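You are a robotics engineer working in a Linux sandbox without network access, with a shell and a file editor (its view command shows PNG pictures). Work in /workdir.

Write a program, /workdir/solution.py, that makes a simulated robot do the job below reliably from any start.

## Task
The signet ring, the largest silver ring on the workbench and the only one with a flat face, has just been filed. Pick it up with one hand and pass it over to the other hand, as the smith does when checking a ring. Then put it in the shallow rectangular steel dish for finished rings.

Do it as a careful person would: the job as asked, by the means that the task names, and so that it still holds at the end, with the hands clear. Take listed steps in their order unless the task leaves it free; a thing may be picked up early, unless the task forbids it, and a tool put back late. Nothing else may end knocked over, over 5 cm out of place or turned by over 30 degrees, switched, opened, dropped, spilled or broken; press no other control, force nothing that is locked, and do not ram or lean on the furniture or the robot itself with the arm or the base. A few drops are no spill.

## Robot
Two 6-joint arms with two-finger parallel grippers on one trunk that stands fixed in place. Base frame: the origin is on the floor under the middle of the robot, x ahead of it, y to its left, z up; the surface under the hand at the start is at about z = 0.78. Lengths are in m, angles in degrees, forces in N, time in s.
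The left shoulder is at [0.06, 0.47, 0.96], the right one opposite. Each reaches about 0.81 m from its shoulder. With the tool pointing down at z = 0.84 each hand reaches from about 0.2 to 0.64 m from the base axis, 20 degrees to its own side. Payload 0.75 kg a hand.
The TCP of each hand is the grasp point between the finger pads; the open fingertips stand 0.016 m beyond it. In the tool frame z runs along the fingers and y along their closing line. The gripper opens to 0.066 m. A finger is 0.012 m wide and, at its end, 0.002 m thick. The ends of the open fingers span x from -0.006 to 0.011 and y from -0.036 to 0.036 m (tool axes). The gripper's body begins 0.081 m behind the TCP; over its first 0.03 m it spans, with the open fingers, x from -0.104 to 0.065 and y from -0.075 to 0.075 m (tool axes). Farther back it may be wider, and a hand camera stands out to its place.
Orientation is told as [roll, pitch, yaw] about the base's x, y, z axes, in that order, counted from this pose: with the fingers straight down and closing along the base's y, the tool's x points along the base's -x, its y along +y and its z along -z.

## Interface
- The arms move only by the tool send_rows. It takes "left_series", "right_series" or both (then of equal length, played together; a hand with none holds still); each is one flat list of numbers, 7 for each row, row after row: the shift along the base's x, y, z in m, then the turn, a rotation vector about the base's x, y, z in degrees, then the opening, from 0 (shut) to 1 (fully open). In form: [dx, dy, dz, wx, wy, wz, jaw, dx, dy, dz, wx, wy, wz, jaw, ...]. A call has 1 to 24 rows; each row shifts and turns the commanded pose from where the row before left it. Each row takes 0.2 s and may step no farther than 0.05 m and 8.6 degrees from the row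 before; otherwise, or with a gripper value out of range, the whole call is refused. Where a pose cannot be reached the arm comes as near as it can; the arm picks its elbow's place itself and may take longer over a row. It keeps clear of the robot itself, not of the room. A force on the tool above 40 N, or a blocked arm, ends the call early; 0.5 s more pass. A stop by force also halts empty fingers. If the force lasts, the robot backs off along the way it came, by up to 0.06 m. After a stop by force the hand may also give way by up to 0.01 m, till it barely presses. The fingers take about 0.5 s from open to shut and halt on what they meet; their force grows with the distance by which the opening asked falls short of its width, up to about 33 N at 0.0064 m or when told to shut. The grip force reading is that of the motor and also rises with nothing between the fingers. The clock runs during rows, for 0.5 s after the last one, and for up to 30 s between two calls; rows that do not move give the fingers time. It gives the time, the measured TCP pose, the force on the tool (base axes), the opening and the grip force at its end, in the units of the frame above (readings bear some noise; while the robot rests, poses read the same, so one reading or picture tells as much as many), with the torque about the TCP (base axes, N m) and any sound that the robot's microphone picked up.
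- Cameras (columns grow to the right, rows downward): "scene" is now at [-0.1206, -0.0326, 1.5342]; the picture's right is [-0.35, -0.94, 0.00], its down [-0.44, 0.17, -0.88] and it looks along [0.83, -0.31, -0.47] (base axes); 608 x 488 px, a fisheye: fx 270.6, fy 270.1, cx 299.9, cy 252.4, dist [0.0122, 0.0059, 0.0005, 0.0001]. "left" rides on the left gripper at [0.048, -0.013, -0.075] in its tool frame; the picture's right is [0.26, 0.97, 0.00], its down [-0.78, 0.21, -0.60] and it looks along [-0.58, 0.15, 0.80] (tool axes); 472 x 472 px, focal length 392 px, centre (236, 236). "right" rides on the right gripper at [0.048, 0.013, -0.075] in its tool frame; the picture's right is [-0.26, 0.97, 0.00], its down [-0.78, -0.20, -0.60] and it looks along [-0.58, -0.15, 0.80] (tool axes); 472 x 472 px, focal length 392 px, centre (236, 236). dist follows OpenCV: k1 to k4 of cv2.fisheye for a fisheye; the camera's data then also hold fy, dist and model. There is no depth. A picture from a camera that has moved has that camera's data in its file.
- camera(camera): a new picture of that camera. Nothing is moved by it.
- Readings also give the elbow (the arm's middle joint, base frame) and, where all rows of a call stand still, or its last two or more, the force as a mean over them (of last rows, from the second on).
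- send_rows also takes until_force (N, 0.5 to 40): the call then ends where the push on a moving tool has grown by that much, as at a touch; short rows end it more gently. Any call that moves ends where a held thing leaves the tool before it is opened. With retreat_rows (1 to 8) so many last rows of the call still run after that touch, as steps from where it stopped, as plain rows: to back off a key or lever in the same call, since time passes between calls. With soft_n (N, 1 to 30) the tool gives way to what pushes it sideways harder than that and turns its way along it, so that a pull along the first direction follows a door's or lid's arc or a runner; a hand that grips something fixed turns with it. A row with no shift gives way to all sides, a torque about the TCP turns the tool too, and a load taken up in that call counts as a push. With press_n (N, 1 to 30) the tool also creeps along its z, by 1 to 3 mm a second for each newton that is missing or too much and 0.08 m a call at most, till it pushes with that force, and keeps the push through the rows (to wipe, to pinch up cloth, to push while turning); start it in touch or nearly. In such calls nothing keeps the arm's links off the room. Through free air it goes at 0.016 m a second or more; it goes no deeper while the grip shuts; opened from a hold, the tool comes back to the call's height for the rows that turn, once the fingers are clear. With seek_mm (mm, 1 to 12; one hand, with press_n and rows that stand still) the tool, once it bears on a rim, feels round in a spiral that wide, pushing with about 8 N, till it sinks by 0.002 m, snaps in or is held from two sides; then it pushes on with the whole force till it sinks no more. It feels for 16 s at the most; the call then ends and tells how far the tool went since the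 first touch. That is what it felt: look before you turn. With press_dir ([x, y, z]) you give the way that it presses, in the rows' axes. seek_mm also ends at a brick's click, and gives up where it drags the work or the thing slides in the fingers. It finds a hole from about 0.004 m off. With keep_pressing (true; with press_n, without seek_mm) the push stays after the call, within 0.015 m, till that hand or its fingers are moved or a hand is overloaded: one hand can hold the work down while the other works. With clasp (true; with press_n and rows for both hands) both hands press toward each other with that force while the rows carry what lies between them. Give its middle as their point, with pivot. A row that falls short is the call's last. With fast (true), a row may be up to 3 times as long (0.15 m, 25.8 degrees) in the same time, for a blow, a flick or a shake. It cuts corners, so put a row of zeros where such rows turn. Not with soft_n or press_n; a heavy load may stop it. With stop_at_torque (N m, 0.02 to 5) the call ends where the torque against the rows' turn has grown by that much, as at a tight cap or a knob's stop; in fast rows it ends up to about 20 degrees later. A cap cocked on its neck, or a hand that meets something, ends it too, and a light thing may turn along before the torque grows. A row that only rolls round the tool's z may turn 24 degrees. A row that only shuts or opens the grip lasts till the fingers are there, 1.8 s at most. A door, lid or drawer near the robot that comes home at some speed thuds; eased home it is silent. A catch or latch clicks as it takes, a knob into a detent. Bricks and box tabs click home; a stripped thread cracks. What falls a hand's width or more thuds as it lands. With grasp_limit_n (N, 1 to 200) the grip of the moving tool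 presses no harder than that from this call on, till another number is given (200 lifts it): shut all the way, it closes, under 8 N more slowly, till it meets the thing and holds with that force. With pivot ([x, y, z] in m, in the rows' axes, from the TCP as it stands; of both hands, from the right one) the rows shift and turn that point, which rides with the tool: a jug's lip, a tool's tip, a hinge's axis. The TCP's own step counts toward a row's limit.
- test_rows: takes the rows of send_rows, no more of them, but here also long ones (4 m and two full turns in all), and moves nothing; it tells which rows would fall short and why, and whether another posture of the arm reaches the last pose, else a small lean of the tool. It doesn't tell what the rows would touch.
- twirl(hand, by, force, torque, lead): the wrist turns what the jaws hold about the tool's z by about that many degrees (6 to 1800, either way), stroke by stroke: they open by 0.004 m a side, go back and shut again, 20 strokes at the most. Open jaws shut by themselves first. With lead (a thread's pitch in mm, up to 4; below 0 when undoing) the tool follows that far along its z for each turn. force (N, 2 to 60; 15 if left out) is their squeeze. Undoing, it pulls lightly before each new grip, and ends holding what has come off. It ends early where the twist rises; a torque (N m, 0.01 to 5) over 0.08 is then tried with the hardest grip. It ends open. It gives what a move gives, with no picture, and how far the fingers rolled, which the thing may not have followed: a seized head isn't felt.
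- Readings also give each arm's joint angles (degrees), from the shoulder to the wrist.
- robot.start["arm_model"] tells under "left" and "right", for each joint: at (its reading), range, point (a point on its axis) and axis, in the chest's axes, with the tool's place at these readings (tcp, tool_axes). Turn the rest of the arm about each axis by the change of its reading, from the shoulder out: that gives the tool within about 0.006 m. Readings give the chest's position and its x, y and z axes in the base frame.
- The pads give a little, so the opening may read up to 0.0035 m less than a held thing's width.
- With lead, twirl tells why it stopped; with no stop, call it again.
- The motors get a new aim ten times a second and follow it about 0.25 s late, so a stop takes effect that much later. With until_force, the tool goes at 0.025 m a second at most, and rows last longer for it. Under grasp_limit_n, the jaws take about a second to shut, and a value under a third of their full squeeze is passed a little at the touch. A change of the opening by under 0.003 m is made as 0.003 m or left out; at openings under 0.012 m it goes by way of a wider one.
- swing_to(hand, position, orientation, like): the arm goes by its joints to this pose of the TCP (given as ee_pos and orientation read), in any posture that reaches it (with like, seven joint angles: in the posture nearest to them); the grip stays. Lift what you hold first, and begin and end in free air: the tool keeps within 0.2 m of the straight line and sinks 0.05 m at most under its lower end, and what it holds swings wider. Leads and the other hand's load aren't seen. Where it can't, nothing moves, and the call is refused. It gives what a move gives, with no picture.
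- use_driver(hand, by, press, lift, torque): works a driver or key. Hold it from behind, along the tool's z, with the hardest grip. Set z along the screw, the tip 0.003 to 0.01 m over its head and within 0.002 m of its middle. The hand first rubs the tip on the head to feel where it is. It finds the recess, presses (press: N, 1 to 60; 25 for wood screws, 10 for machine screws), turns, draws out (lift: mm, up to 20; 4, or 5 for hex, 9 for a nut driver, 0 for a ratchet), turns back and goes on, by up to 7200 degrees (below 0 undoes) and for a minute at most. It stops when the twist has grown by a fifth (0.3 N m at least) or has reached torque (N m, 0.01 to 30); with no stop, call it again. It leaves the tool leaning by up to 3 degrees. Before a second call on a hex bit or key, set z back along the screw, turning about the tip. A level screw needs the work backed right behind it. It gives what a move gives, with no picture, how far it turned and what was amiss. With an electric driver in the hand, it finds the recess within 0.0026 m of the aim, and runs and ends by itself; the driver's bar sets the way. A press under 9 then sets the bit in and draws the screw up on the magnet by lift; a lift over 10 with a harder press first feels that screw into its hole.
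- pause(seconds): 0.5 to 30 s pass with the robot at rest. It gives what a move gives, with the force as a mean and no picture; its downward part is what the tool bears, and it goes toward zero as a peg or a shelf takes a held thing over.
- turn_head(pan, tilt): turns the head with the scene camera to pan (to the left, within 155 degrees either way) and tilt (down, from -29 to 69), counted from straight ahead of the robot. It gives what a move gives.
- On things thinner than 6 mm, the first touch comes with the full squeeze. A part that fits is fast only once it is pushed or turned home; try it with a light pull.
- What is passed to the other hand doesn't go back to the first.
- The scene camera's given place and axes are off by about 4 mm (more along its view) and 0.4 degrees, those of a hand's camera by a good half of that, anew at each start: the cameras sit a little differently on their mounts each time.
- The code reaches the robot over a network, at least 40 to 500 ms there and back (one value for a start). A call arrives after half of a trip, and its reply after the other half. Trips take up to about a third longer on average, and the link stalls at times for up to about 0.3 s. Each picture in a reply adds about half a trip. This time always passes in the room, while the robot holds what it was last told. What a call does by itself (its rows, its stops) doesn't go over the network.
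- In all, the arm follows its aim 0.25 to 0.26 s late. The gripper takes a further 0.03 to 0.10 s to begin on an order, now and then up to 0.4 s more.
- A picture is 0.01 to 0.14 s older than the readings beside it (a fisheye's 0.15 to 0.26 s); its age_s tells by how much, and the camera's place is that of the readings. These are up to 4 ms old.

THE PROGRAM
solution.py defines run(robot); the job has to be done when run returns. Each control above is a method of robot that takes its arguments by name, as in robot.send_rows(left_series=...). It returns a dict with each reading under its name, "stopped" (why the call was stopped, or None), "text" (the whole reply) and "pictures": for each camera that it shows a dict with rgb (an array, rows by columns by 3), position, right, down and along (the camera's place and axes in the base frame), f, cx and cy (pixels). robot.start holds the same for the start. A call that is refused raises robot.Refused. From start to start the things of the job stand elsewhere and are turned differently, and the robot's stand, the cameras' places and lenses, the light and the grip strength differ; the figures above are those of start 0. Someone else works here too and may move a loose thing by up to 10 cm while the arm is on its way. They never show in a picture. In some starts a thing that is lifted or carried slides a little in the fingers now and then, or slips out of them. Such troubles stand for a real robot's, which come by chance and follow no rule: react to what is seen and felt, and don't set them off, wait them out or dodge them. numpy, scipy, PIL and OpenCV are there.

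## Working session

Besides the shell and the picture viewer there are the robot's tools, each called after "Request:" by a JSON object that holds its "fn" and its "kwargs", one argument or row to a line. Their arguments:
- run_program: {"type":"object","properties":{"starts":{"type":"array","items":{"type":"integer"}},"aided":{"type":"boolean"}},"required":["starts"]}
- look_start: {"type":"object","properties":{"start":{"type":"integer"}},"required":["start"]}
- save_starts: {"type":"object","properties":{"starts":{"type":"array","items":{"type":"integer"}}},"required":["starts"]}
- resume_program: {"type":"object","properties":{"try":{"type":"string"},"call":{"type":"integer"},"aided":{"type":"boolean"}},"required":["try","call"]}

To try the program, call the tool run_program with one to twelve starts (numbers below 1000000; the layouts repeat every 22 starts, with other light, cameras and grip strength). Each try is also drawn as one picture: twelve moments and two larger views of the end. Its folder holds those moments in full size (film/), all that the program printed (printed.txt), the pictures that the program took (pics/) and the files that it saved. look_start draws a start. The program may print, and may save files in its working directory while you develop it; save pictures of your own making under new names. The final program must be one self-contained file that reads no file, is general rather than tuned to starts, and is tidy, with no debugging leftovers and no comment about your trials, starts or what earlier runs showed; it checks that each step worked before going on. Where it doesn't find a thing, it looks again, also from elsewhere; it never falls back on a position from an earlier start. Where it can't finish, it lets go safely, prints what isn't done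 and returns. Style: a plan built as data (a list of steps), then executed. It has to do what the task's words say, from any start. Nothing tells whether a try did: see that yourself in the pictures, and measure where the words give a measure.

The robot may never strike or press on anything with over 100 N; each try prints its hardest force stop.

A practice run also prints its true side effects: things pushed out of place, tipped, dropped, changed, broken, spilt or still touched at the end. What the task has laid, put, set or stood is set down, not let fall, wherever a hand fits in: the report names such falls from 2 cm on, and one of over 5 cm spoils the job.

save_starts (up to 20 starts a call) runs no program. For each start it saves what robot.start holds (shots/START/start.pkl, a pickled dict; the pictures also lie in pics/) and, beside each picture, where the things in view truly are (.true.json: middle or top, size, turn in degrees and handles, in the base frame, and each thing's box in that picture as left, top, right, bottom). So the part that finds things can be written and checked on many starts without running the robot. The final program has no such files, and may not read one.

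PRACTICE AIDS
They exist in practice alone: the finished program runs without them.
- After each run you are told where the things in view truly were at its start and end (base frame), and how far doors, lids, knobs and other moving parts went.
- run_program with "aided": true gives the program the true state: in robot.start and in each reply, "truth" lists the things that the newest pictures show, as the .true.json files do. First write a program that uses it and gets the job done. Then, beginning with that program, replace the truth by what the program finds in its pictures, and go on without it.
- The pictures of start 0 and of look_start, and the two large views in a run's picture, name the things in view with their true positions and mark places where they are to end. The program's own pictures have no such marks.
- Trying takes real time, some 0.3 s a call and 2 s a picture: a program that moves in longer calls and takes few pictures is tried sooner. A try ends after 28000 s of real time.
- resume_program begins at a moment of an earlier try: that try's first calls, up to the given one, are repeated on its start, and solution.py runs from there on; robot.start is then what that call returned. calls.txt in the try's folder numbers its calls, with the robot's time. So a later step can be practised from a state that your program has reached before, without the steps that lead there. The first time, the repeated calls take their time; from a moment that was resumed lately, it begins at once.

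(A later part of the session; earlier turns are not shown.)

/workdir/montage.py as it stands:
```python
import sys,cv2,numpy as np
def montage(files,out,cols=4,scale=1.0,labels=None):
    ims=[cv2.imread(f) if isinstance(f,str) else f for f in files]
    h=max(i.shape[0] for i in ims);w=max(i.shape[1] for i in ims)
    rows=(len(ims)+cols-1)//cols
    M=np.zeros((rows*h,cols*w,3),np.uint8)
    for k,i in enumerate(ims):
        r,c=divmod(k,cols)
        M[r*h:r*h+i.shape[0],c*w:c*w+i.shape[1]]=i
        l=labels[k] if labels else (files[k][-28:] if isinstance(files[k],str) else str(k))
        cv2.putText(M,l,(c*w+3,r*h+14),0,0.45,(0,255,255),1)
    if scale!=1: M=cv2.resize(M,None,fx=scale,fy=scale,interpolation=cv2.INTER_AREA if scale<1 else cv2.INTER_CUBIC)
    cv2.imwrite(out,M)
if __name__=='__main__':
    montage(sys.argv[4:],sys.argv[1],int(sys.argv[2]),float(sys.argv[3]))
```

View /workdir/viz/a.png

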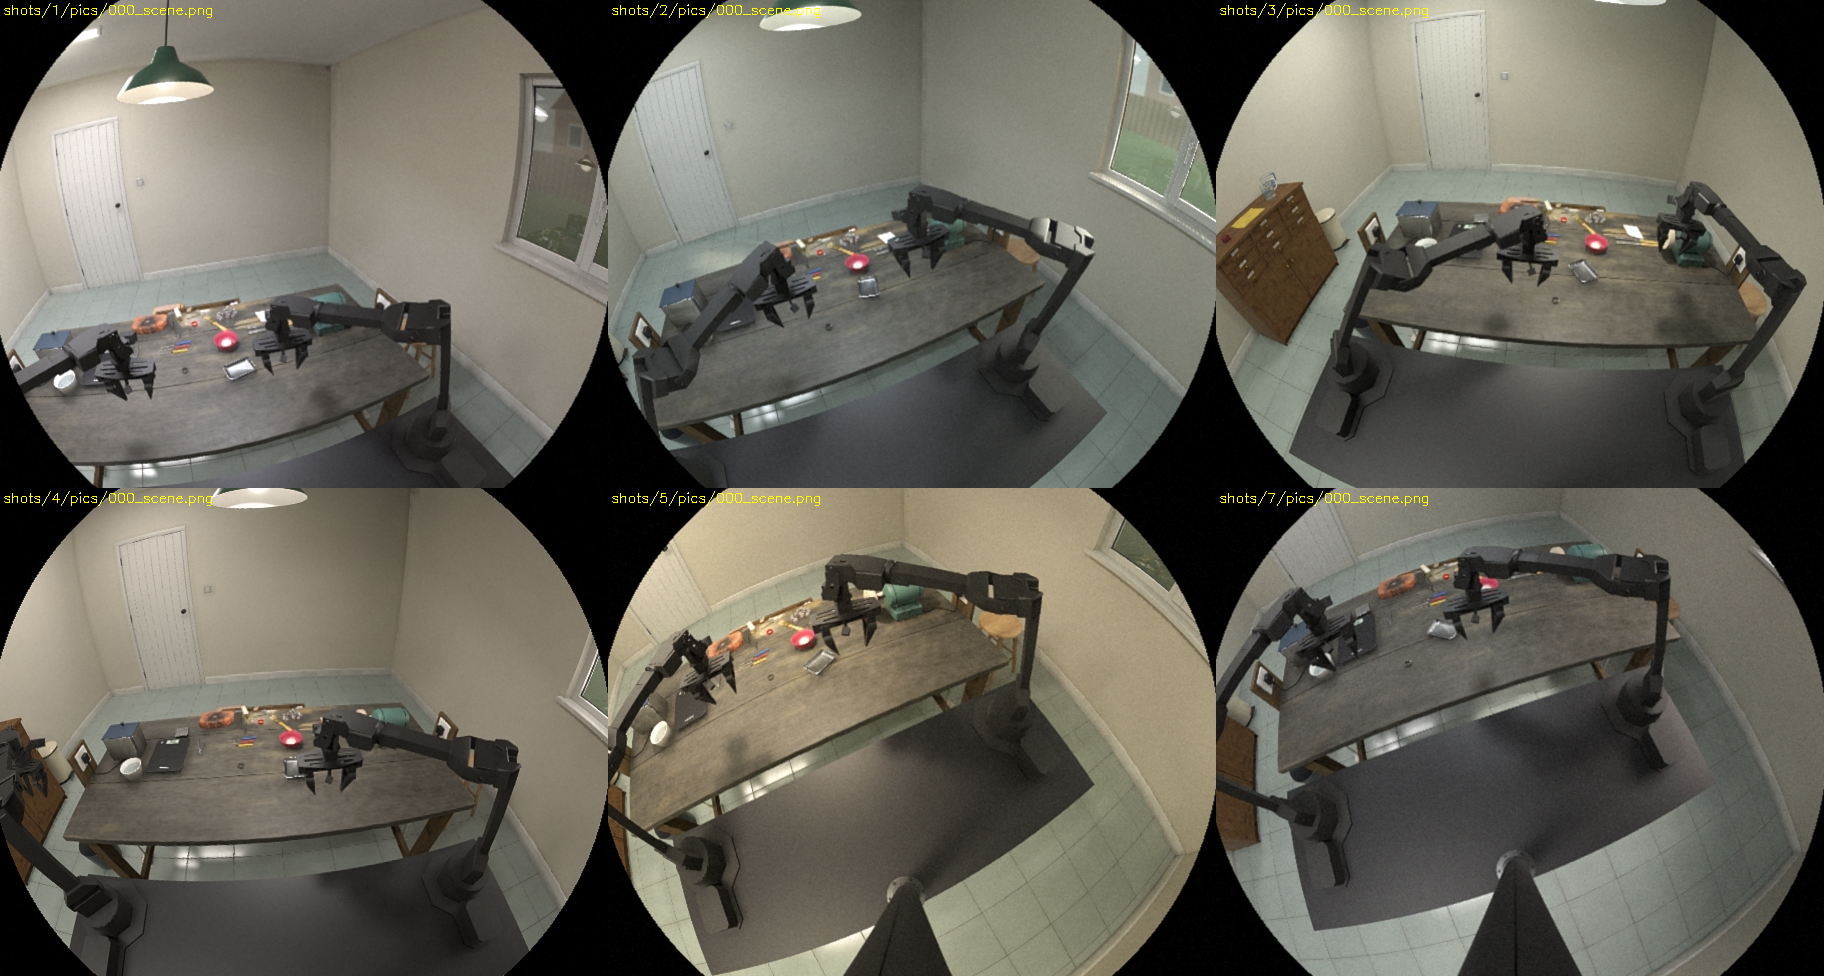

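View /workdir/viz/b.png

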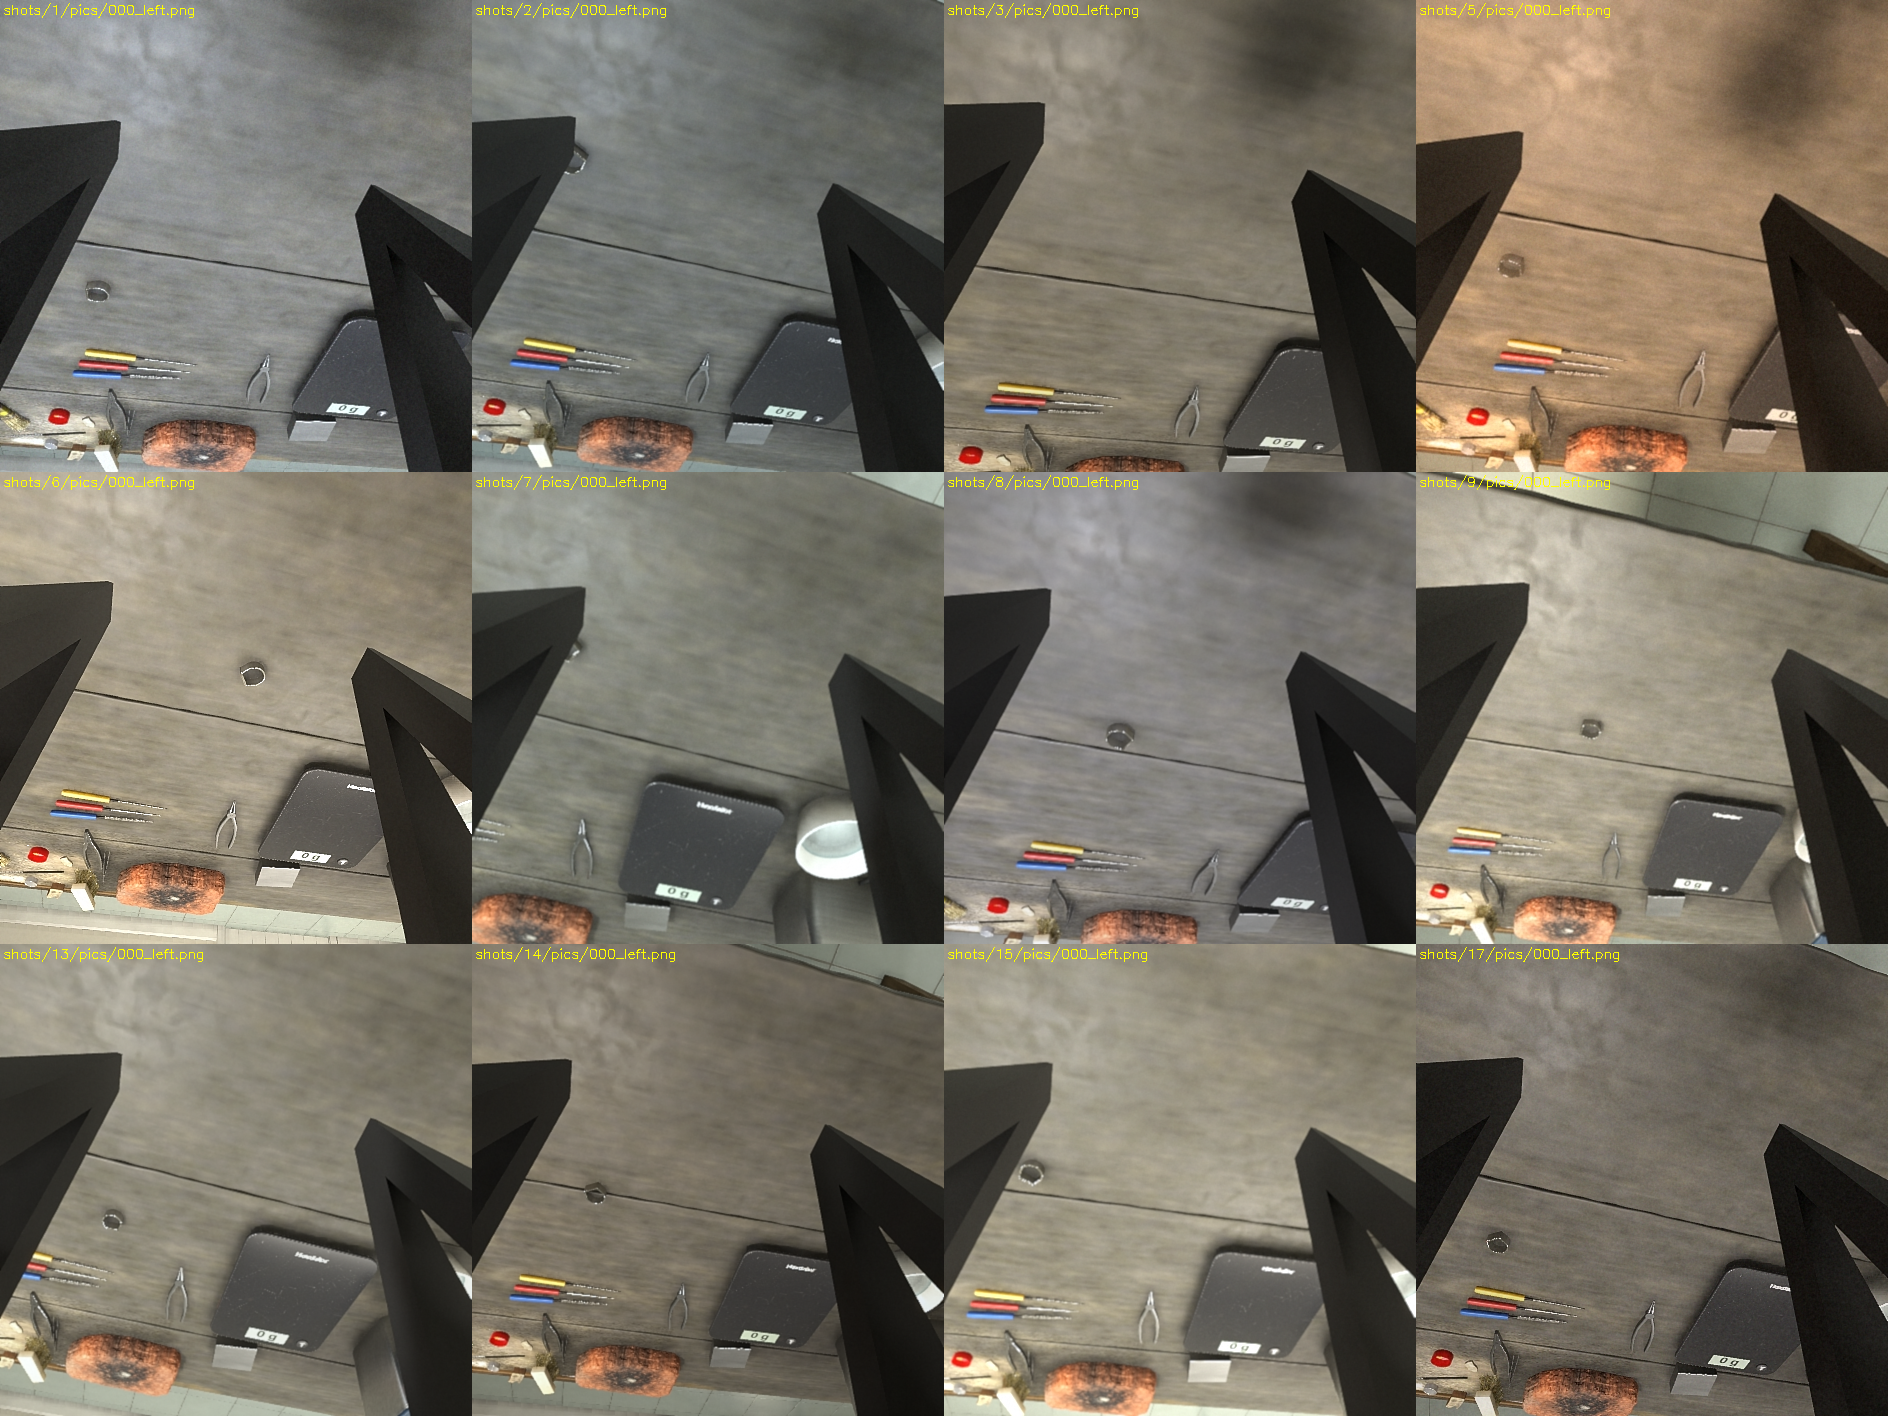

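```bash
cd /workdir; cat > geo.py <<'E'
import numpy as np
def project(p,P):
    d=np.asarray(P,float)-p['position']
    x,y,z=d@p['right'],d@p['down'],d@p['along']
    if p.get('model')=='fisheye':
        r=np.hypot(x,y);th=np.arctan2(r,z);k=p['dist']
        td=th*(1+k[0]*th**2+k[1]*th**4+k[2]*th**6+k[3]*th**8)
        return np.stack([p['cx']+p['f']*td*x/r,p['cy']+p['fy']*td*y/r],-1)
    return np.stack([p['cx']+p['f']*x/z,p['cy']+p['f']*y/z],-1)
E
python3 -c "
import json,pickle,cv2,numpy as np
from geo import *
from montage import montage
crops=[];lab=[]
for s in range(40):
    st=pickle.load(open(f'shots/{s}/start.pkl','rb'))
    out=f'{s:2d} f={st[\"pictures\"][\"left\"][\"f\"]} {st[\"pictures\"][\"right\"][\"f\"]} '
    for c in ['scene','left','right']:
        d=json.load(open(f'shots/{s}/pics/000_{c}.true.json'))
        for t in d['things']:
            if 'box' in t and t['name'] in('polished signet ring','steel dish'):
                b=t['box'];u=project(st['pictures'][c],t['centre'])
                out+=f' {c[0]}:{t[\"name\"][0]} {(b[0]+b[2])/2-u[0]:.1f},{(b[1]+b[3])/2-u[1]:.1f}'
                if t['name'][0]=='p' and c!='scene' and b[2]-b[0]>20 and b[3]-b[1]>20:
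                    im=st['pictures'][c]['rgb'];x=(b[0]+b[2])//2;y=(b[1]+b[3])//2
                    cr=cv2.getRectSubPix(im,(48,48),(x,y))[:,:,::-1]
                    crops.append(cv2.resize(cr,None,fx=5,fy=5,interpolation=cv2.INTER_CUBIC));lab.append(f'{s}{c[0]} yaw{t[\"yaw\"]}')
    print(out)
montage(crops[:24],'viz/a.png',6,1,lab)
"
```

```text
 0 f=392.4 392.4  s:p -0.2,1.1 s:s -0.9,1.5 l:p 11.3,-8.1 l:s 54.6,28.4 r:s 6.8,6.7
 1 f=392.4 392.4  s:s 0.3,-0.5 l:p 3.3,-11.1 r:s -24.0,9.7
 2 f=392.4 392.4  s:s 2.3,1.5 l:p -3.4,-12.1 r:s 7.3,6.5
 3 f=392.4 392.4  s:s -0.4,-1.6 r:s -62.9,-31.2
 4 f=392.4 392.4  s:s 0.0,-1.4 r:s -0.5,-0.3
 5 f=392.4 392.4  s:s -0.9,-0.6 l:p 8.2,7.5 r:s 9.2,-8.4
 6 f=392.4 392.4  s:s -2.4,0.2 l:p 4.0,-20.9 r:s -11.3,-4.5
 7 f=392.4 392.4  s:p -0.7,0.7 s:s -1.2,-0.1 l:p 16.7,21.1 r:s -4.6,10.8
 8 f=392.4 392.4  s:s -2.7,1.6 l:p -10.7,-17.6 r:s -2.3,9.0
 9 f=392.4 392.4  s:s 2.5,-1.7 l:p 2.1,8.5 r:s 26.2,-21.8
10 f=392.4 392.4  s:s -1.4,-0.1 l:s 16.6,10.3 r:s -9.8,4.5
11 f=392.4 392.4  s:s 0.4,0.2 l:s 34.7,13.0 r:s 0.4,11.7
12 f=392.4 392.4  s:p -2.8,0.8 s:s -2.4,0.7 r:s -26.1,5.1
13 f=392.4 392.4  s:s -1.0,-2.1 l:p 19.0,-4.7 r:s 5.7,-18.7
14 f=392.4 392.4  s:s -2.4,-1.2 l:p -2.4,-8.4 r:s 4.5,-15.7
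15 f=392.4 392.4  s:p 1.4,-0.8 s:s 1.3,-0.4 l:p 9.5,10.3 r:s 9.2,-16.4
16 f=392.4 392.4  s:s -0.7,2.8 r:s 14.6,-27.9
17 f=392.4 392.4  s:s 0.6,-0.8 l:p -21.9,2.7 r:s -0.7,7.0
18 f=392.4 392.4  s:s -1.8,-1.3 r:s 0.4,-10.0
19 f=392.4 392.4  s:s 1.6,1.8 l:p 13.5,-8.5 r:p -17.0,12.9 r:s -7.7,6.5
20 f=392.4 392.4  s:s -1.8,-1.0 l:p 10.8,4.2 l:s 46.4,10.1 r:s 14.1,1.0
21 f=392.4 392.4  s:s -3.5,0.3 l:p 4.0,13.9 r:s -2.0,-7.7
22 f=392.4 392.4  s:p -1.3,-2.8 s:s -0.3,-2.6 l:s 35.6,11.3 r:p -6.1,5.2 r:s 3.0,9.1
23 f=392.4 392.4  s:s 0.3,-0.2 l:p -0.9,-13.1 r:s 9.6,1.8
24 f=392.4 392.4  s:s -3.0,-1.1 r:s 8.2,3.3
25 f=392.4 392.4  s:s -1.6,0.0 r:p 0.4,11.7 r:s 12.1,17.9
26 f=392.4 392.4  s:s -1.4,-0.9 r:s -0.2,-0.2
27 f=392.4 392.4  s:s 1.5,3.1 l:p 5.7,6.3 l:s 57.3,24.0 r:s 10.1,-6.2
28 f=392.4 392.4  s:s 0.3,0.1 r:s -8.0,-7.6
29 f=392.4 392.4  s:s 2.4,-0.0 l:p -3.1,20.6 l:s 2.8,21.0 r:s 3.8,16.4
30 f=392.4 392.4  s:s -0.1,1.3 l:p -11.1,-14.4 r:s -8.7,9.6
31 f=392.4 392.4  s:s -0.4,0.0 r:s 22.8,-22.8
32 f=392.4 392.4  s:s -1.5,0.9 l:s 25.1,25.9
33 f=392.4 392.4  s:s -0.7,0.9 r:s -0.7,15.0
34 f=392.4 392.4  s:s -2.1,0.3 l:p -0.8,-4.4 r:s -23.6,8.8
35 f=392.4 392.4  s:s 0.4,-2.6 l:p 19.0,1.5 l:s 56.8,14.5 r:s 13.8,-17.4
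36 f=392.4 392.4  s:s -0.7,1.7 l:p 1.5,-10.2 r:s 2.9,-15.1
37 f=392.4 392.4  s:s -3.1,-0.1 l:p 9.2,9.8 r:s 6.3,-12.7
38 f=392.4 392.4  s:s 2.1,-0.7 l:p 27.1,7.9 r:s 13.9,-26.8
39 f=392.4 392.4  s:s -2.0,-2.1 l:p -21.1,2.5 r:s 10.3,7.1
```

View /workdir/viz/a.png

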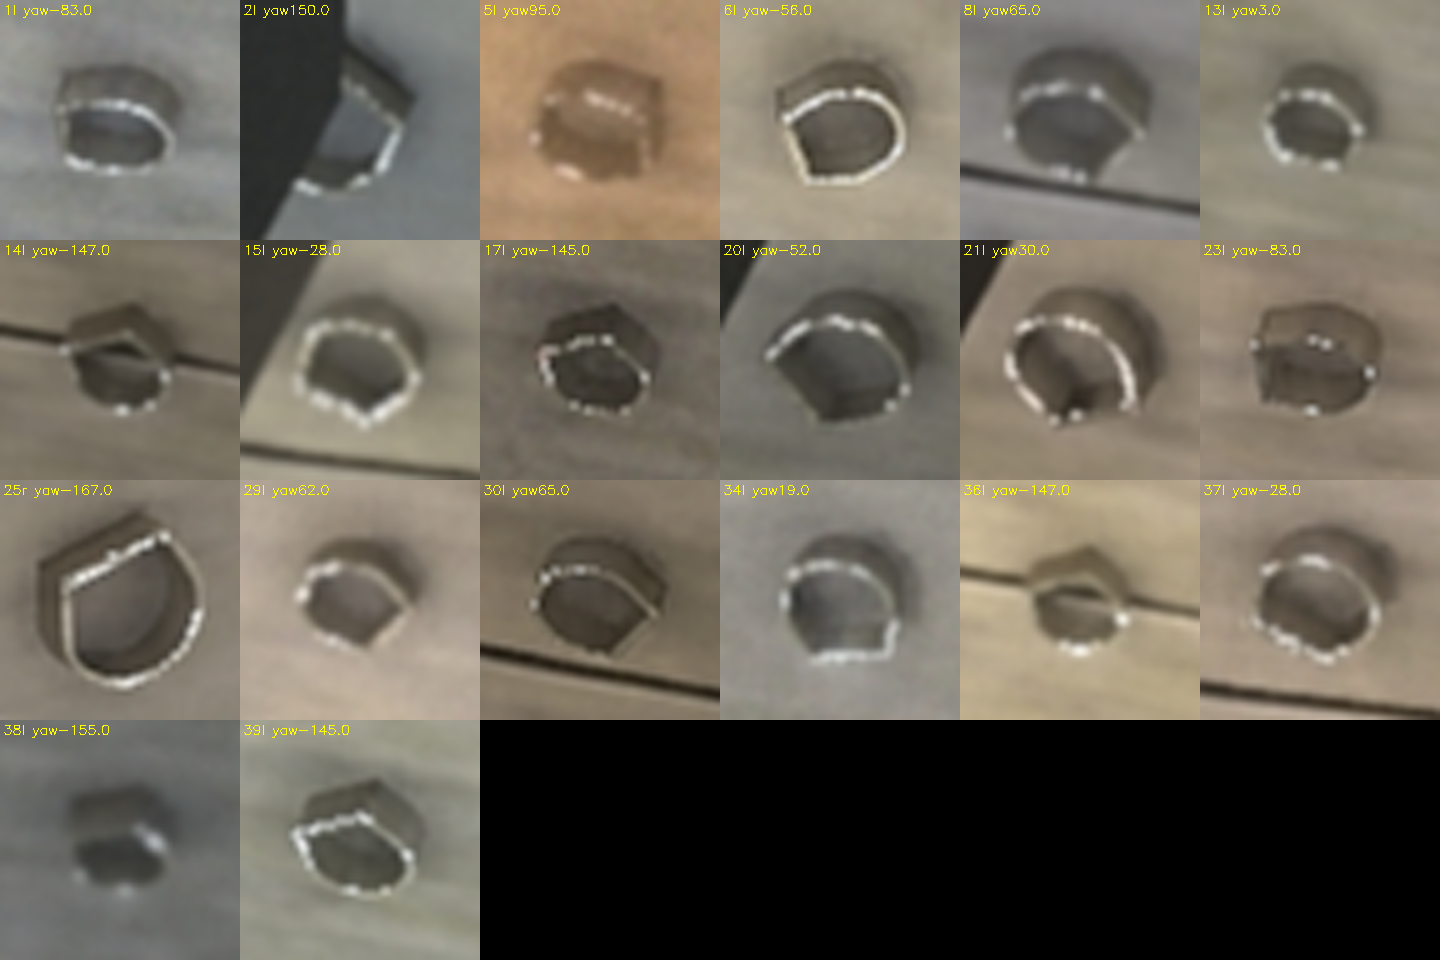

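```bash
cd /workdir; mkdir -p dev; cat > dev/lib.py <<'E'
import numpy as np, pickle, time
from scipy.spatial.transform import Rotation as Rot
R0=np.diag([-1.,1.,-1.])
def rpy(o): return Rot.from_euler('xyz',o,degrees=True).as_matrix()@R0
def rv(v): return Rot.from_rotvec(v,degrees=True).as_matrix()
class Bot:
    def __init__(s,robot):
        s.r=robot; s.last=robot.start; s.log=[('start',{},robot.start)]
        s.cmd={h:s.pose(h) for h in('left','right')}
        s.jaw={h:min(1,s.last[h+'_width']/0.066) for h in('left','right')}
    def pose(s,h): return np.array(s.last[h+'_ee_pos']),rpy(s.last[h+'_orientation'])
    def call(s,name,tag='',**k):
        rep=getattr(s.r,name)(**k)
        if 'left_ee_pos' in rep: s.last=rep
        s.log.append((name+':'+tag,k,rep)); return rep
    def rows(s,h,p,R,jaw,n):
        p0,R1=s.cmd[h]; w=Rot.from_matrix(R@R1.T).as_rotvec(degrees=True)
        return [float(x) for _ in range(n) for x in (*((p-p0)/n),*(w/n),jaw)]
    def move(s,tag='',step=0.04,hold=0,kw={},**goals):
        n=1
        g={}
        for h,(p,R,jaw) in goals.items():
            p=s.cmd[h][0] if p is None else np.array(p,float); R=s.cmd[h][1] if R is None else R; jaw=s.jaw[h] if jaw is None else jaw
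            g[h]=(p,R,jaw)
            n=max(n,int(np.ceil(np.linalg.norm(p-s.cmd[h][0])/step)),int(np.ceil(np.degrees(Rot.from_matrix(R@s.cmd[h][1].T).magnitude())/8)))
        ser={h+'_series':s.rows(h,*g[h],n)+[0,0,0,0,0,0,g[h][2]]*hold for h in g}
        for a in range(0,n+hold,24):
            rep=s.call('send_rows',tag,**{k:v[7*a:7*a+168] for k,v in ser.items()},**kw)
            if rep['stopped']: break
        for h in g:
            s.cmd[h]=g[h][:2]; s.jaw[h]=g[h][2]
            p,R=s.pose(h)
            print(tag,h,'t',rep['t'],'err mm',np.round((p-g[h][0])*1e3,1),'deg',np.round(Rot.from_matrix(R@g[h][1].T).as_rotvec(degrees=True),1),'w',rep[h+'_width'],'gf',rep[h+'_grasp_force'],'F',rep[h+'_contact_force'],'q',rep[h+'_joint angles'],rep['stopped'],list(rep.get('pictures',{})))
        return rep
    def truth(s,name,rep=None):
        for t in (rep or s.last).get('truth',[]):
            if name in t['name']: return t
    def save(s): pickle.dump(s.log,open('log.pkl','wb'))
E
cat > dev/e1.py <<'E'
def run(robot):
    b=Bot(robot)
    try:
        print(robot.start.get('truth'))
        t=b.truth('signet'); P=np.array(t['centre']); yaw=t['yaw']
        yaw=(yaw+90)%180-90
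        R=rv([0,0,yaw])@R0
        rep=b.move('park',right=([0.33,-0.3,1.0],R0,1))
        print(rep['text'])
        for z in (0.12,0.06,0.03):
            rep=b.move(f'h{z}',left=(P+[0,0,z],R,1))
        for j in (0.7,0.5,0.35,0.0,1):
            rep=b.move(f'j{j}',left=(None,None,j),hold=3)
        print(rep['text'])
        rep=b.call('camera',camera='scene'); print(rep['text'],rep.keys())
        rep=b.call('turn_head',pan=0,tilt=45); print(rep['text'],rep.keys())
    finally: b.save()
E
cat dev/lib.py dev/e1.py > solution.py
```

```text
(no output)
```

Request:
{"fn": "run_program", "kwargs": {
  "starts": [0],
  "aided": true
}}

```text
start 0: the program ran to its end; ended at 16 s after 11 calls; force stops 0; side effects: none; picture: runs/004_start0/film.png
truly, at the start (base frame, m): polished signet ring middle [0.434, 0.013, 0.786], turned 43.0 degrees; steel dish middle [0.629, -0.062, 0.789], turned -173.0 degrees
truly, at the end (base frame, m): polished signet ring middle [0.405, 0.103, 0.786], turned 56.0 degrees; steel dish middle [0.629, -0.062, 0.789], turned -173.0 degrees; square needle file middle [0.761, 0.054, 0.783], turned 88.0 degrees; round needle file middle [0.783, 0.046, 0.783], turned 91.0 degrees; pink plastic bowl middle [0.745, -0.185, 0.8], turned 90.0 degrees; borax cake middle [0.745, -0.185, 0.794], turned 90.0 degrees; flat needle file middle [0.805, 0.038, 0.783], turned 94.0 degrees; round-nose pliers handle middle [0.786, 0.211, 0.783], turned to 0.0 degrees (shut 0.0, open 28.0); round-nose pliers middle [0.779, 0.223, 0.784], turned -174.0 degrees
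truly, parts that move: round-nose pliers handle turns from 0 (shut) to 28 (open) degrees: 0 at the start, 0 to 0 on the way, 0 at the end
, 94.0] None []
j0.35 left t 9.8 err mm [-2.3 -0.2 -1.6] deg [ 0.6 -0.4 -0.1] w 0.023 gf 0.0 F [-15.7, 19.1, 0.8] q [51.1, 61.6, 0.0, 35.4, -0.7, 83.2, 94.0] None []
j0.0 left t 11.4 err mm [-2.2 -0.2 -1.5] deg [ 0.6 -0.4 -0.1] w 0.0 gf 25.8 F [-15.0, 18.3, 0.4] q [51.1, 61.6, 0.0, 35.4, -0.7, 83.3, 94.0] None []
j1 left t 14.2 err mm [-2.9  0.6 -3.8] deg [ 0.7 -0.3 -0.1] w 0.0659 gf 0.0 F [-7.0, 8.2, -1.7] q [51.1, 61.6, 0.0, 35.9, -0.6, 83.0, 94.0] None []
t: 14.2
left_ee_pos: [0.4311, 0.0136, 0.8122]
left_orientation: [0.3, -0.7, 42.9]
left_contact_force: [-7.0, 8.2, -1.7]
left_mean force: [-2.45, 3.36, -0.11]
left_torque: [-0.04, -0.12, 0.0]
left_width: 0.0659
left_grasp_force: 0.0
left_joint angles: [51.1, 61.6, 0.0, 35.9, -0.6, 83.0, 94.0]
left_elbow: [0.2431, 0.2431, 1.0511]
right_ee_pos: [0.3283, -0.2994, 0.9997]
right_orientation: [-0.4, 0.7, -0.2]
right_contact_force: [6.7, 4.9, 0.1]
right_mean force: [7.71, 5.41, 0.06]
right_torque: [-0.12, 0.06, -0.01]
right_width: 0.0659
right_grasp_force: 0.0
right_joint angles: [32.4, -6.0, 0.0, 108.6, 0.1, 78.3, 32.5]
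right_elbow: [0.0838, -0.4548, 1.2652]
left joints allow a turn about the tool's z of: [270.0, -80.0]
chest position: [-0.0001, -0.0, 0.9601]
chest axes: [[1.0, 0.0, 0.0], [0.0, 1.0, 0.0], [0.0, 0.0, 1.0]]
head pan, tilt: [-20.7, 28.0]
taken dict_keys(['stopped', 'text', 'taken', 'truth', 'pictures'])
t: 15.6
left_ee_pos: [0.4311, 0.0136, 0.8122]
left_orientation: [0.3, -0.7, 42.9]
left_contact_force: [8.9, -11.5, 0.9]
left_torque: [0.29, 0.12, 0.02]
left_width: 0.0659
left_grasp_force: 0.0
left_joint angles: [51.1, 61.5, 0.0, 35.9, -0.6, 82.9, 94.0]
left_elbow: [0.2431, 0.2431, 1.0511]
right_ee_pos: [0.3283, -0.2995, 0.9997]
right_orientation: [-0.3, 0.7, -0.2]
right_contact_force: [7.4, 4.4, -0.7]
right_torque: [-0.16, 0.06, 0.01]
right_width: 0.0659
right_grasp_force: 0.0
right_joint angles: [32.4, -6.0, 0.0, 108.6, 0.1, 78.2, 32.5]
right_elbow: [0.0831, -0.4551, 1.2649]
chest position: [-0.0001, -0.0, 0.9601]
chest axes: [[1.0, 0.0, 0.0], [0.0, 1.0, 0.0], [0.0, 0.0, 1.0]]
head pan, tilt: [0.0, 45.0] dict_keys(['stopped', 'text', 't', 'left_ee_pos', 'left_orientation', 'left_contact_force', 'left_torque', 'left_width', 'left_grasp_force', 'left_joint angles', 'left_elbow', 'right_ee_pos', 'right_orientation', 'right_contact_force', 'right_torque', 'right_width', 'right_grasp_force', 'right_joint angles', 'right_elbow', 'chest position', 'chest axes', 'head pan, tilt', 'truth', 'pictures'])
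```

```bash
cd /workdir; ls runs/004_start0 runs/004_start0/*; grep -E "^(park|h0|j)" runs/004_start0/printed.txt; cat runs/004_start0/calls.txt | cut -c1-200
```

```text
runs/004_start0/calls.txt
runs/004_start0/film.png
runs/004_start0/log.pkl
runs/004_start0/printed.txt
runs/004_start0/solution.py

runs/004_start0:
calls.txt
film
film.png
log.pkl
pics
printed.txt
solution.py

runs/004_start0/film:
00_0s.png
01_0s.png
02_5s.png
03_5s.png
04_5s.png
05_11s.png
06_11s.png
07_14s.png
08_14s.png
09_14s.png
10_16s.png
11_16s.png

runs/004_start0/pics:
000_left.json
000_left.png
000_right.json
000_right.png
000_scene.json
000_scene.png
012_scene.json
012_scene.png
park right t 1.6 err mm [-0.2  2.7 -0.1] deg [-0.4  0.7  0. ] w 0.0659 gf 0.1 F [12.2, 9.8, 3.5] q [32.6, -5.6, 0.0, 108.0, 0.0, 78.4, 32.6] None []
h0.12 left t 3.4 err mm [-4.8  1.8  2. ] deg [ 0.1 -0.7 -0.6] w 0.0659 gf 0.1 F [-17.5, 20.7, -3.7] q [51.2, 59.4, 0.0, 21.7, -0.6, 98.6, 93.5] None []
h0.06 left t 4.4 err mm [-2.8 -0.5  6.4] deg [ 0.4 -0.7 -0.1] w 0.0659 gf 0.1 F [3.3, -3.2, 5.7] q [51.2, 59.5, 0.0, 32.3, -0.7, 88.1, 94.0] None []
h0.03 left t 5.2 err mm [-1.9 -1.8  6. ] deg [ 0.4 -0.7 -0.2] w 0.0659 gf 0.1 F [1.0, -1.6, 4.9] q [51.2, 61.4, 0.0, 34.3, -0.8, 84.2, 94.1] None []
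j0.7 left t 6.8 err mm [-1.8 -1.2  2.8] deg [ 0.5 -0.5 -0.1] w 0.0461 gf 0.0 F [-9.3, 10.2, 3.2] q [51.1, 61.5, 0.0, 34.6, -0.7, 83.9, 94.0] None []
j0.5 left t 8.4 err mm [-2.3 -0.4 -1.6] deg [ 0.6 -0.4 -0.1] w 0.033 gf 0.0 F [8.0, -9.7, 3.4] q [51.1, 61.5, 0.0, 35.5, -0.7, 83.1, 94.0] None []
j0.35 left t 9.8 err mm [-2.3 -0.2 -1.6] deg [ 0.6 -0.4 -0.1] w 0.023 gf 0.0 F [-15.7, 19.1, 0.8] q [51.1, 61.6, 0.0, 35.4, -0.7, 83.2, 94.0] None []
j0.0 left t 11.4 err mm [-2.2 -0.2 -1.5] deg [ 0.6 -0.4 -0.1] w 0.0 gf 25.8 F [-15.0, 18.3, 0.4] q [51.1, 61.6, 0.0, 35.4, -0.7, 83.3, 94.0] None []
j1 left t 14.2 err mm [-2.9  0.6 -3.8] deg [ 0.7 -0.3 -0.1] w 0.0659 gf 0.0 F [-7.0, 8.2, -1.7] q [51.1, 61.6, 0.0, 35.9, -0.6, 83.0, 94.0] None []
1 1.6 s send_rows
2 3.4 s send_rows
3 4.4 s send_rows
4 5.2 s send_rows
5 6.8 s send_rows
6 8.4 s send_rows
7 9.8 s send_rows
8 11.4 s send_rows
9 14.2 s send_rows
10 14.2 s camera
11 15.6 s turn_head
```

View /workdir/runs/004_start0/film.png

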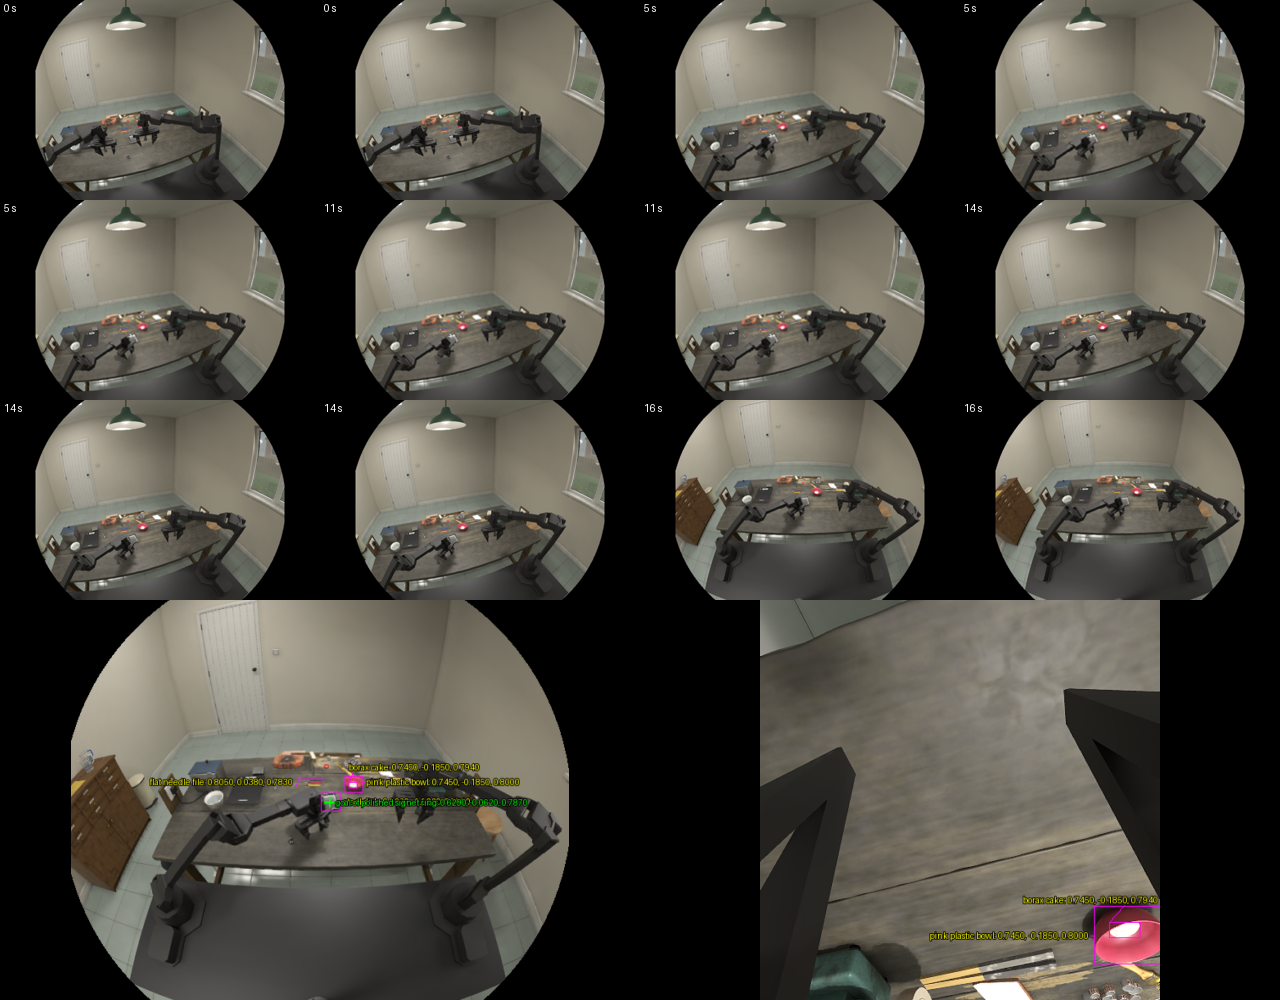

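```bash
cd /workdir; cat > dev/e2.py <<'E'
def run(robot):
    b=Bot(robot)
    def look(c,tag):
        rep=b.call('camera',tag,camera=c); t=b.truth('signet',rep); print('   look',c,tag,t); return t
    try:
        t=b.truth('signet')
        b.move('park',right=([0.33,-0.3,1.0],R0,1))
        for z in (0.12,0.12,0.06,0.03):
            P=np.array(t['centre']); yaw=(t['yaw']+90)%180-90
            R=rv([0,0,yaw])@R0
            b.move(f'h{z}',left=(P+[0,0,z],R,1),hold=2)
            t=look('left',f'h{z}') or look('scene','s') or t
        for j in (0.7,0.5,0.35,0.15,0.0,0.7):
            b.move(f'j{j}',left=(None,None,j),hold=3); look('left',f'j{j}')
        b.move('down',left=(P+[0,0,0.012],R,0.7),hold=3,step=0.01); look('left','down')
        b.move('shut',left=(None,None,0),hold=3); look('left','shut')
        b.move('up',left=(P+[0,0,0.1],R,0),hold=1); look('left','up')
        H=np.array([0.42,0,0.98])
        RL=rv([-90,0,0])@R0
        for nm,RR in (('a',rv([0,90,0])@rv([90,0,0])@R0),('b',rv([0,-90,0])@rv([90,0,0])@R0)):
            w=Rot.from_matrix(RR@b.cmd['right'][1].T).as_rotvec(degrees=True)
            print(nm,robot.test_rows(right_series=[*(H+[0,-0.1,0]-b.cmd['right'][0]),*w,1])['text'])
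        RR=rv([0,90,0])@rv([90,0,0])@R0
        b.move('hp',left=(H+[0,0.009,0],RL,0),right=(H+[0,-0.1,0],RR,0.7),hold=2)
        for d in (0.1,0.06,0.04):
            b.move(f'd{d}',right=(H+[0,-d,0],RR,0.7),hold=2)
            look('left',f'd{d}'); look('right',f'd{d}')
        look('scene','end')
    finally: b.save()
E
cat dev/lib.py dev/e2.py > solution.py
```

```text
(no output)
```

Request:
{"fn": "run_program", "kwargs": {
  "starts": [0],
  "aided": true
}}

```text
start 0: the program ran to its end; ended at 32 s after 40 calls; force stops 0; side effects: none; picture: runs/005_start0/film.png
truly, at the start (base frame, m): polished signet ring middle [0.434, 0.013, 0.786], turned 43.0 degrees; steel dish middle [0.629, -0.062, 0.789], turned -173.0 degrees
truly, at the end (base frame, m): steel dish middle [0.629, -0.062, 0.789], turned -173.0 degrees; pink plastic bowl middle [0.745, -0.185, 0.8], turned 90.0 degrees; square needle file middle [0.761, 0.054, 0.783], turned 88.0 degrees; round needle file middle [0.783, 0.046, 0.783], turned 91.0 degrees; flat needle file middle [0.805, 0.038, 0.783], turned 94.0 degrees
truly, parts that move: round-nose pliers handle turns from 0 (shut) to 28 (open) degrees: 0 at the start, 0 to 0 on the way, 0 at the end
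, 0.791]}
shut left t 21.6 err mm [-39.9  60.2  14.6] deg [ 1.5  0.1 13.5] w 0.0 gf 25.7 F [-9.1, 11.9, -2.6] q [51.1, 69.1, 0.0, 20.7, -0.7, 91.5, 91.5] None []
   look left shut {'name': 'polished signet ring', 'centre': [0.487, -0.069, 0.786], 'size': [0.023, 0.023, 0.011], 'yaw': 22.0, 'tilt': 1, 'foot_top_z': [0.78, 0.791]}
up left t 22.7 err mm [-39.7  60.4 -25.6] deg [ 0.5 -0.5 13.7] w 0.0 gf 25.8 F [-4.0, 4.6, 3.3] q [51.0, 68.3, 0.0, 13.0, -0.7, 98.7, 91.6] None []
   look left up {'name': 'polished signet ring', 'centre': [0.487, -0.069, 0.786], 'size': [0.023, 0.023, 0.011], 'yaw': 22.0, 'tilt': 1, 'foot_top_z': [0.78, 0.791]}
a every row is in reach
b every row is in reach
hp left t 27.2 err mm [-39.   57.8 -17.7] deg [-0.7 13.9  1. ] w 0.0 gf 26.3 F [1.7, -3.3, 5.5] q [32.7, 27.9, 0.0, 114.3, 118.1, 70.6, -43.4] None []
hp right t 27.2 err mm [ 0.7 -1.6  8. ] deg [-1.2 -0.2 -0.9] w 0.0461 gf 0.1 F [3.5, 0.3, 4.9] q [25.3, 25.7, 0.0, 109.5, 108.4, 71.0, 41.8] None []
d0.1 right t 28.4 err mm [ 0.3 -1.3  7.5] deg [-1.2 -0.1 -0.9] w 0.0461 gf 0.1 F [3.0, -1.0, 4.7] q [25.3, 25.7, 0.0, 109.5, 108.4, 71.0, 41.8] None []
   look left d0.1 {'name': 'polished signet ring', 'centre': [0.487, -0.069, 0.786], 'size': [0.023, 0.023, 0.011], 'yaw': 22.0, 'tilt': 1, 'foot_top_z': [0.78, 0.791]}
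   look right d0.1 {'name': 'polished signet ring', 'centre': [0.487, -0.069, 0.786], 'size': [0.023, 0.023, 0.011], 'yaw': 22.0, 'tilt': 1, 'foot_top_z': [0.78, 0.791]}
d0.06 right t 30.0 err mm [-3.1 -3.1  3.3] deg [-1.4  0.5 -0.9] w 0.0461 gf 0.1 F [-12.4, -9.5, 3.7] q [30.4, 28.2, 0.0, 105.7, 111.8, 67.1, 42.4] None []
   look left d0.06 {'name': 'polished signet ring', 'centre': [0.487, -0.069, 0.786], 'size': [0.023, 0.023, 0.011], 'yaw': 22.0, 'tilt': 1, 'foot_top_z': [0.78, 0.791]}
   look right d0.06 {'name': 'polished signet ring', 'centre': [0.487, -0.069, 0.786], 'size': [0.023, 0.023, 0.011], 'yaw': 22.0, 'tilt': 1, 'foot_top_z': [0.78, 0.791]}
d0.04 right t 31.5 err mm [-2.5 -3.3  2.3] deg [-1.4  0.5 -0.9] w 0.0461 gf 0.0 F [-11.9, -9.0, 4.0] q [32.6, 29.8, 0.0, 103.0, 113.1, 65.1, 42.9] None []
   look left d0.04 {'name': 'polished signet ring', 'centre': [0.487, -0.069, 0.786], 'size': [0.023, 0.023, 0.011], 'yaw': 22.0, 'tilt': 1, 'foot_top_z': [0.78, 0.791]}
   look right d0.04 {'name': 'polished signet ring', 'centre': [0.487, -0.069, 0.786], 'size': [0.023, 0.023, 0.011], 'yaw': 22.0, 'tilt': 1, 'foot_top_z': [0.78, 0.791]}
   look scene end None
```

```bash
cd /workdir; cut -c1-210 runs/005_start0/printed.txt | head -24; ls runs/005_start0/pics/*.png | xargs -n1 basename | tr '\n' ' '; python3 montage.py viz/a.png 4 0.8 $(ls runs/005_start0/pics/*_left.png runs/005_start0/pics/0[3-4]*_right.png | sed -n '2,30p')
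```

```text
park right t 1.6 err mm [-0.2  2.7 -0.1] deg [-0.4  0.7  0. ] w 0.0659 gf 0.1 F [12.2, 9.8, 3.5] q [32.6, -5.6, 0.0, 108.0, 0.0, 78.4, 32.6] None []
h0.12 left t 3.8 err mm [-4.5  1.5  1.3] deg [ 0.1 -0.7 -0.4] w 0.0659 gf 0.2 F [-17.5, 20.8, -3.1] q [51.2, 59.7, 0.0, 21.2, -0.6, 98.8, 93.6] None []
   look left h0.12 {'name': 'polished signet ring', 'centre': [0.434, 0.013, 0.786], 'size': [0.023, 0.023, 0.011], 'yaw': 43.0, 'tilt': 1, 'foot_top_z': [0.78, 0.791]}
h0.12 left t 5.1 err mm [-4.4  1.5  1.3] deg [ 0.1 -0.7 -0.4] w 0.0659 gf 0.0 F [-14.7, 18.1, -2.7] q [51.1, 59.8, 0.0, 21.1, -0.6, 98.8, 93.6] None []
   look left h0.12 {'name': 'polished signet ring', 'centre': [0.434, 0.013, 0.786], 'size': [0.023, 0.023, 0.011], 'yaw': 43.0, 'tilt': 1, 'foot_top_z': [0.78, 0.791]}
h0.06 left t 6.7 err mm [-2.8  1.3 -4.7] deg [ 1.2 -0.1 -0.2] w 0.0659 gf 0.0 F [11.2, -14.7, 2.4] q [51.1, 60.8, 0.0, 31.8, -0.8, 88.3, 93.9] None []
   look left h0.06 {'name': 'polished signet ring', 'centre': [0.477, -0.053, 0.786], 'size': [0.023, 0.023, 0.011], 'yaw': 27.0, 'tilt': 1, 'foot_top_z': [0.78, 0.791]}
h0.03 left t 7.6 err mm [-38.3  57.6  27.3] deg [ 0.4 -0.7 13.9] w 0.0659 gf 0.1 F [-9.3, 10.6, 1.1] q [51.1, 68.8, 0.0, 15.4, -0.8, 95.7, 91.9] None []
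   look left h0.03 {'name': 'polished signet ring', 'centre': [0.487, -0.069, 0.786], 'size': [0.023, 0.023, 0.011], 'yaw': 22.0, 'tilt': 1, 'foot_top_z': [0.78, 0.791]}
j0.7 left t 9.4 err mm [-39.3  59.6  17.4] deg [ 1.1 -0.2 13.6] w 0.0461 gf 0.1 F [6.1, -8.3, 0.4] q [51.1, 69.0, 0.0, 16.9, -0.7, 94.8, 91.5] None []
   look left j0.7 {'name': 'polished signet ring', 'centre': [0.487, -0.069, 0.786], 'size': [0.023, 0.023, 0.011], 'yaw': 22.0, 'tilt': 1, 'foot_top_z': [0.78, 0.791]}
j0.5 left t 11.1 err mm [-39.3  59.6  17.3] deg [ 1.1 -0.2 13.6] w 0.033 gf 0.1 F [1.8, -0.6, -1.0] q [51.1, 69.0, 0.0, 16.9, -0.7, 94.8, 91.5] None []
   look left j0.5 {'name': 'polished signet ring', 'centre': [0.487, -0.069, 0.786], 'size': [0.023, 0.023, 0.011], 'yaw': 22.0, 'tilt': 1, 'foot_top_z': [0.78, 0.791]}
j0.35 left t 12.8 err mm [-37.8  57.8  27.3] deg [ 0.3 -0.6 13.6] w 0.023 gf 0.0 F [-6.4, 7.8, 1.7] q [51.1, 69.0, 0.0, 15.1, -0.7, 95.8, 91.5] None []
   look left j0.35 {'name': 'polished signet ring', 'centre': [0.487, -0.069, 0.786], 'size': [0.023, 0.023, 0.011], 'yaw': 22.0, 'tilt': 1, 'foot_top_z': [0.78, 0.791]}
j0.15 left t 14.6 err mm [-39.   59.3  17.2] deg [ 1.1 -0.2 13.6] w 0.0099 gf 0.1 F [6.8, -7.6, 0.4] q [51.1, 69.1, 0.0, 16.7, -0.7, 94.9, 91.5] None []
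   look left j0.15 {'name': 'polished signet ring', 'centre': [0.487, -0.069, 0.786], 'size': [0.023, 0.023, 0.011], 'yaw': 22.0, 'tilt': 1, 'foot_top_z': [0.78, 0.791]}
j0.0 left t 16.1 err mm [-39.   59.3  17.1] deg [ 1.1 -0.2 13.6] w 0.0 gf 25.7 F [0.8, -2.3, -1.4] q [51.1, 69.1, 0.0, 16.7, -0.7, 94.9, 91.5] None []
   look left j0.0 {'name': 'polished signet ring', 'centre': [0.487, -0.069, 0.786], 'size': [0.023, 0.023, 0.011], 'yaw': 22.0, 'tilt': 1, 'foot_top_z': [0.78, 0.791]}
j0.7 left t 17.9 err mm [-38.3  58.1  25.5] deg [ 0.5 -0.5 13.6] w 0.0464 gf 0.1 F [2.8, -3.1, 3.3] q [51.1, 69.4, 0.0, 14.6, -0.7, 96.1, 91.5] None []
   look left j0.7 {'name': 'polished signet ring', 'centre': [0.487, -0.069, 0.786], 'size': [0.023, 0.023, 0.011], 'yaw': 22.0, 'tilt': 1, 'foot_top_z': [0.78, 0.791]}
down left t 19.6 err mm [-40.4  60.8  10.3] deg [ 1.6  0.2 13.5] w 0.0464 gf 0.0 F [14.3, -17.9, -2.5] q [51.1, 68.9, 0.0, 21.9, -0.7, 90.7, 91.5] None []
   look left down {'name': 'polished signet ring', 'centre': [0.487, -0.069, 0.786], 'size': [0.023, 0.023, 0.011], 'yaw': 22.0, 'tilt': 1, 'foot_top_z': [0.78, 0.791]}
shut left t 21.6 err mm [-39.9  60.2  14.6] deg [ 1.5  0.1 13.5] w 0.0 gf 25.7 F [-9.1, 11.9, -2.6] q [51.1, 69.1, 0.0, 20.7, -0.7, 91.5, 91.5] None []
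000_left.png 000_right.png 000_scene.png 003_left.png 006_left.png 008_left.png 010_left.png 012_left.png 015_left.png 017_left.png 019_left.png 022_left.png 024_left.png 026_left.png 029_left.png 031_left.png 037_left.png 038_right.png 040_left.png 041_right.png 043_left.png 044_right.png 045_scene.png 
```

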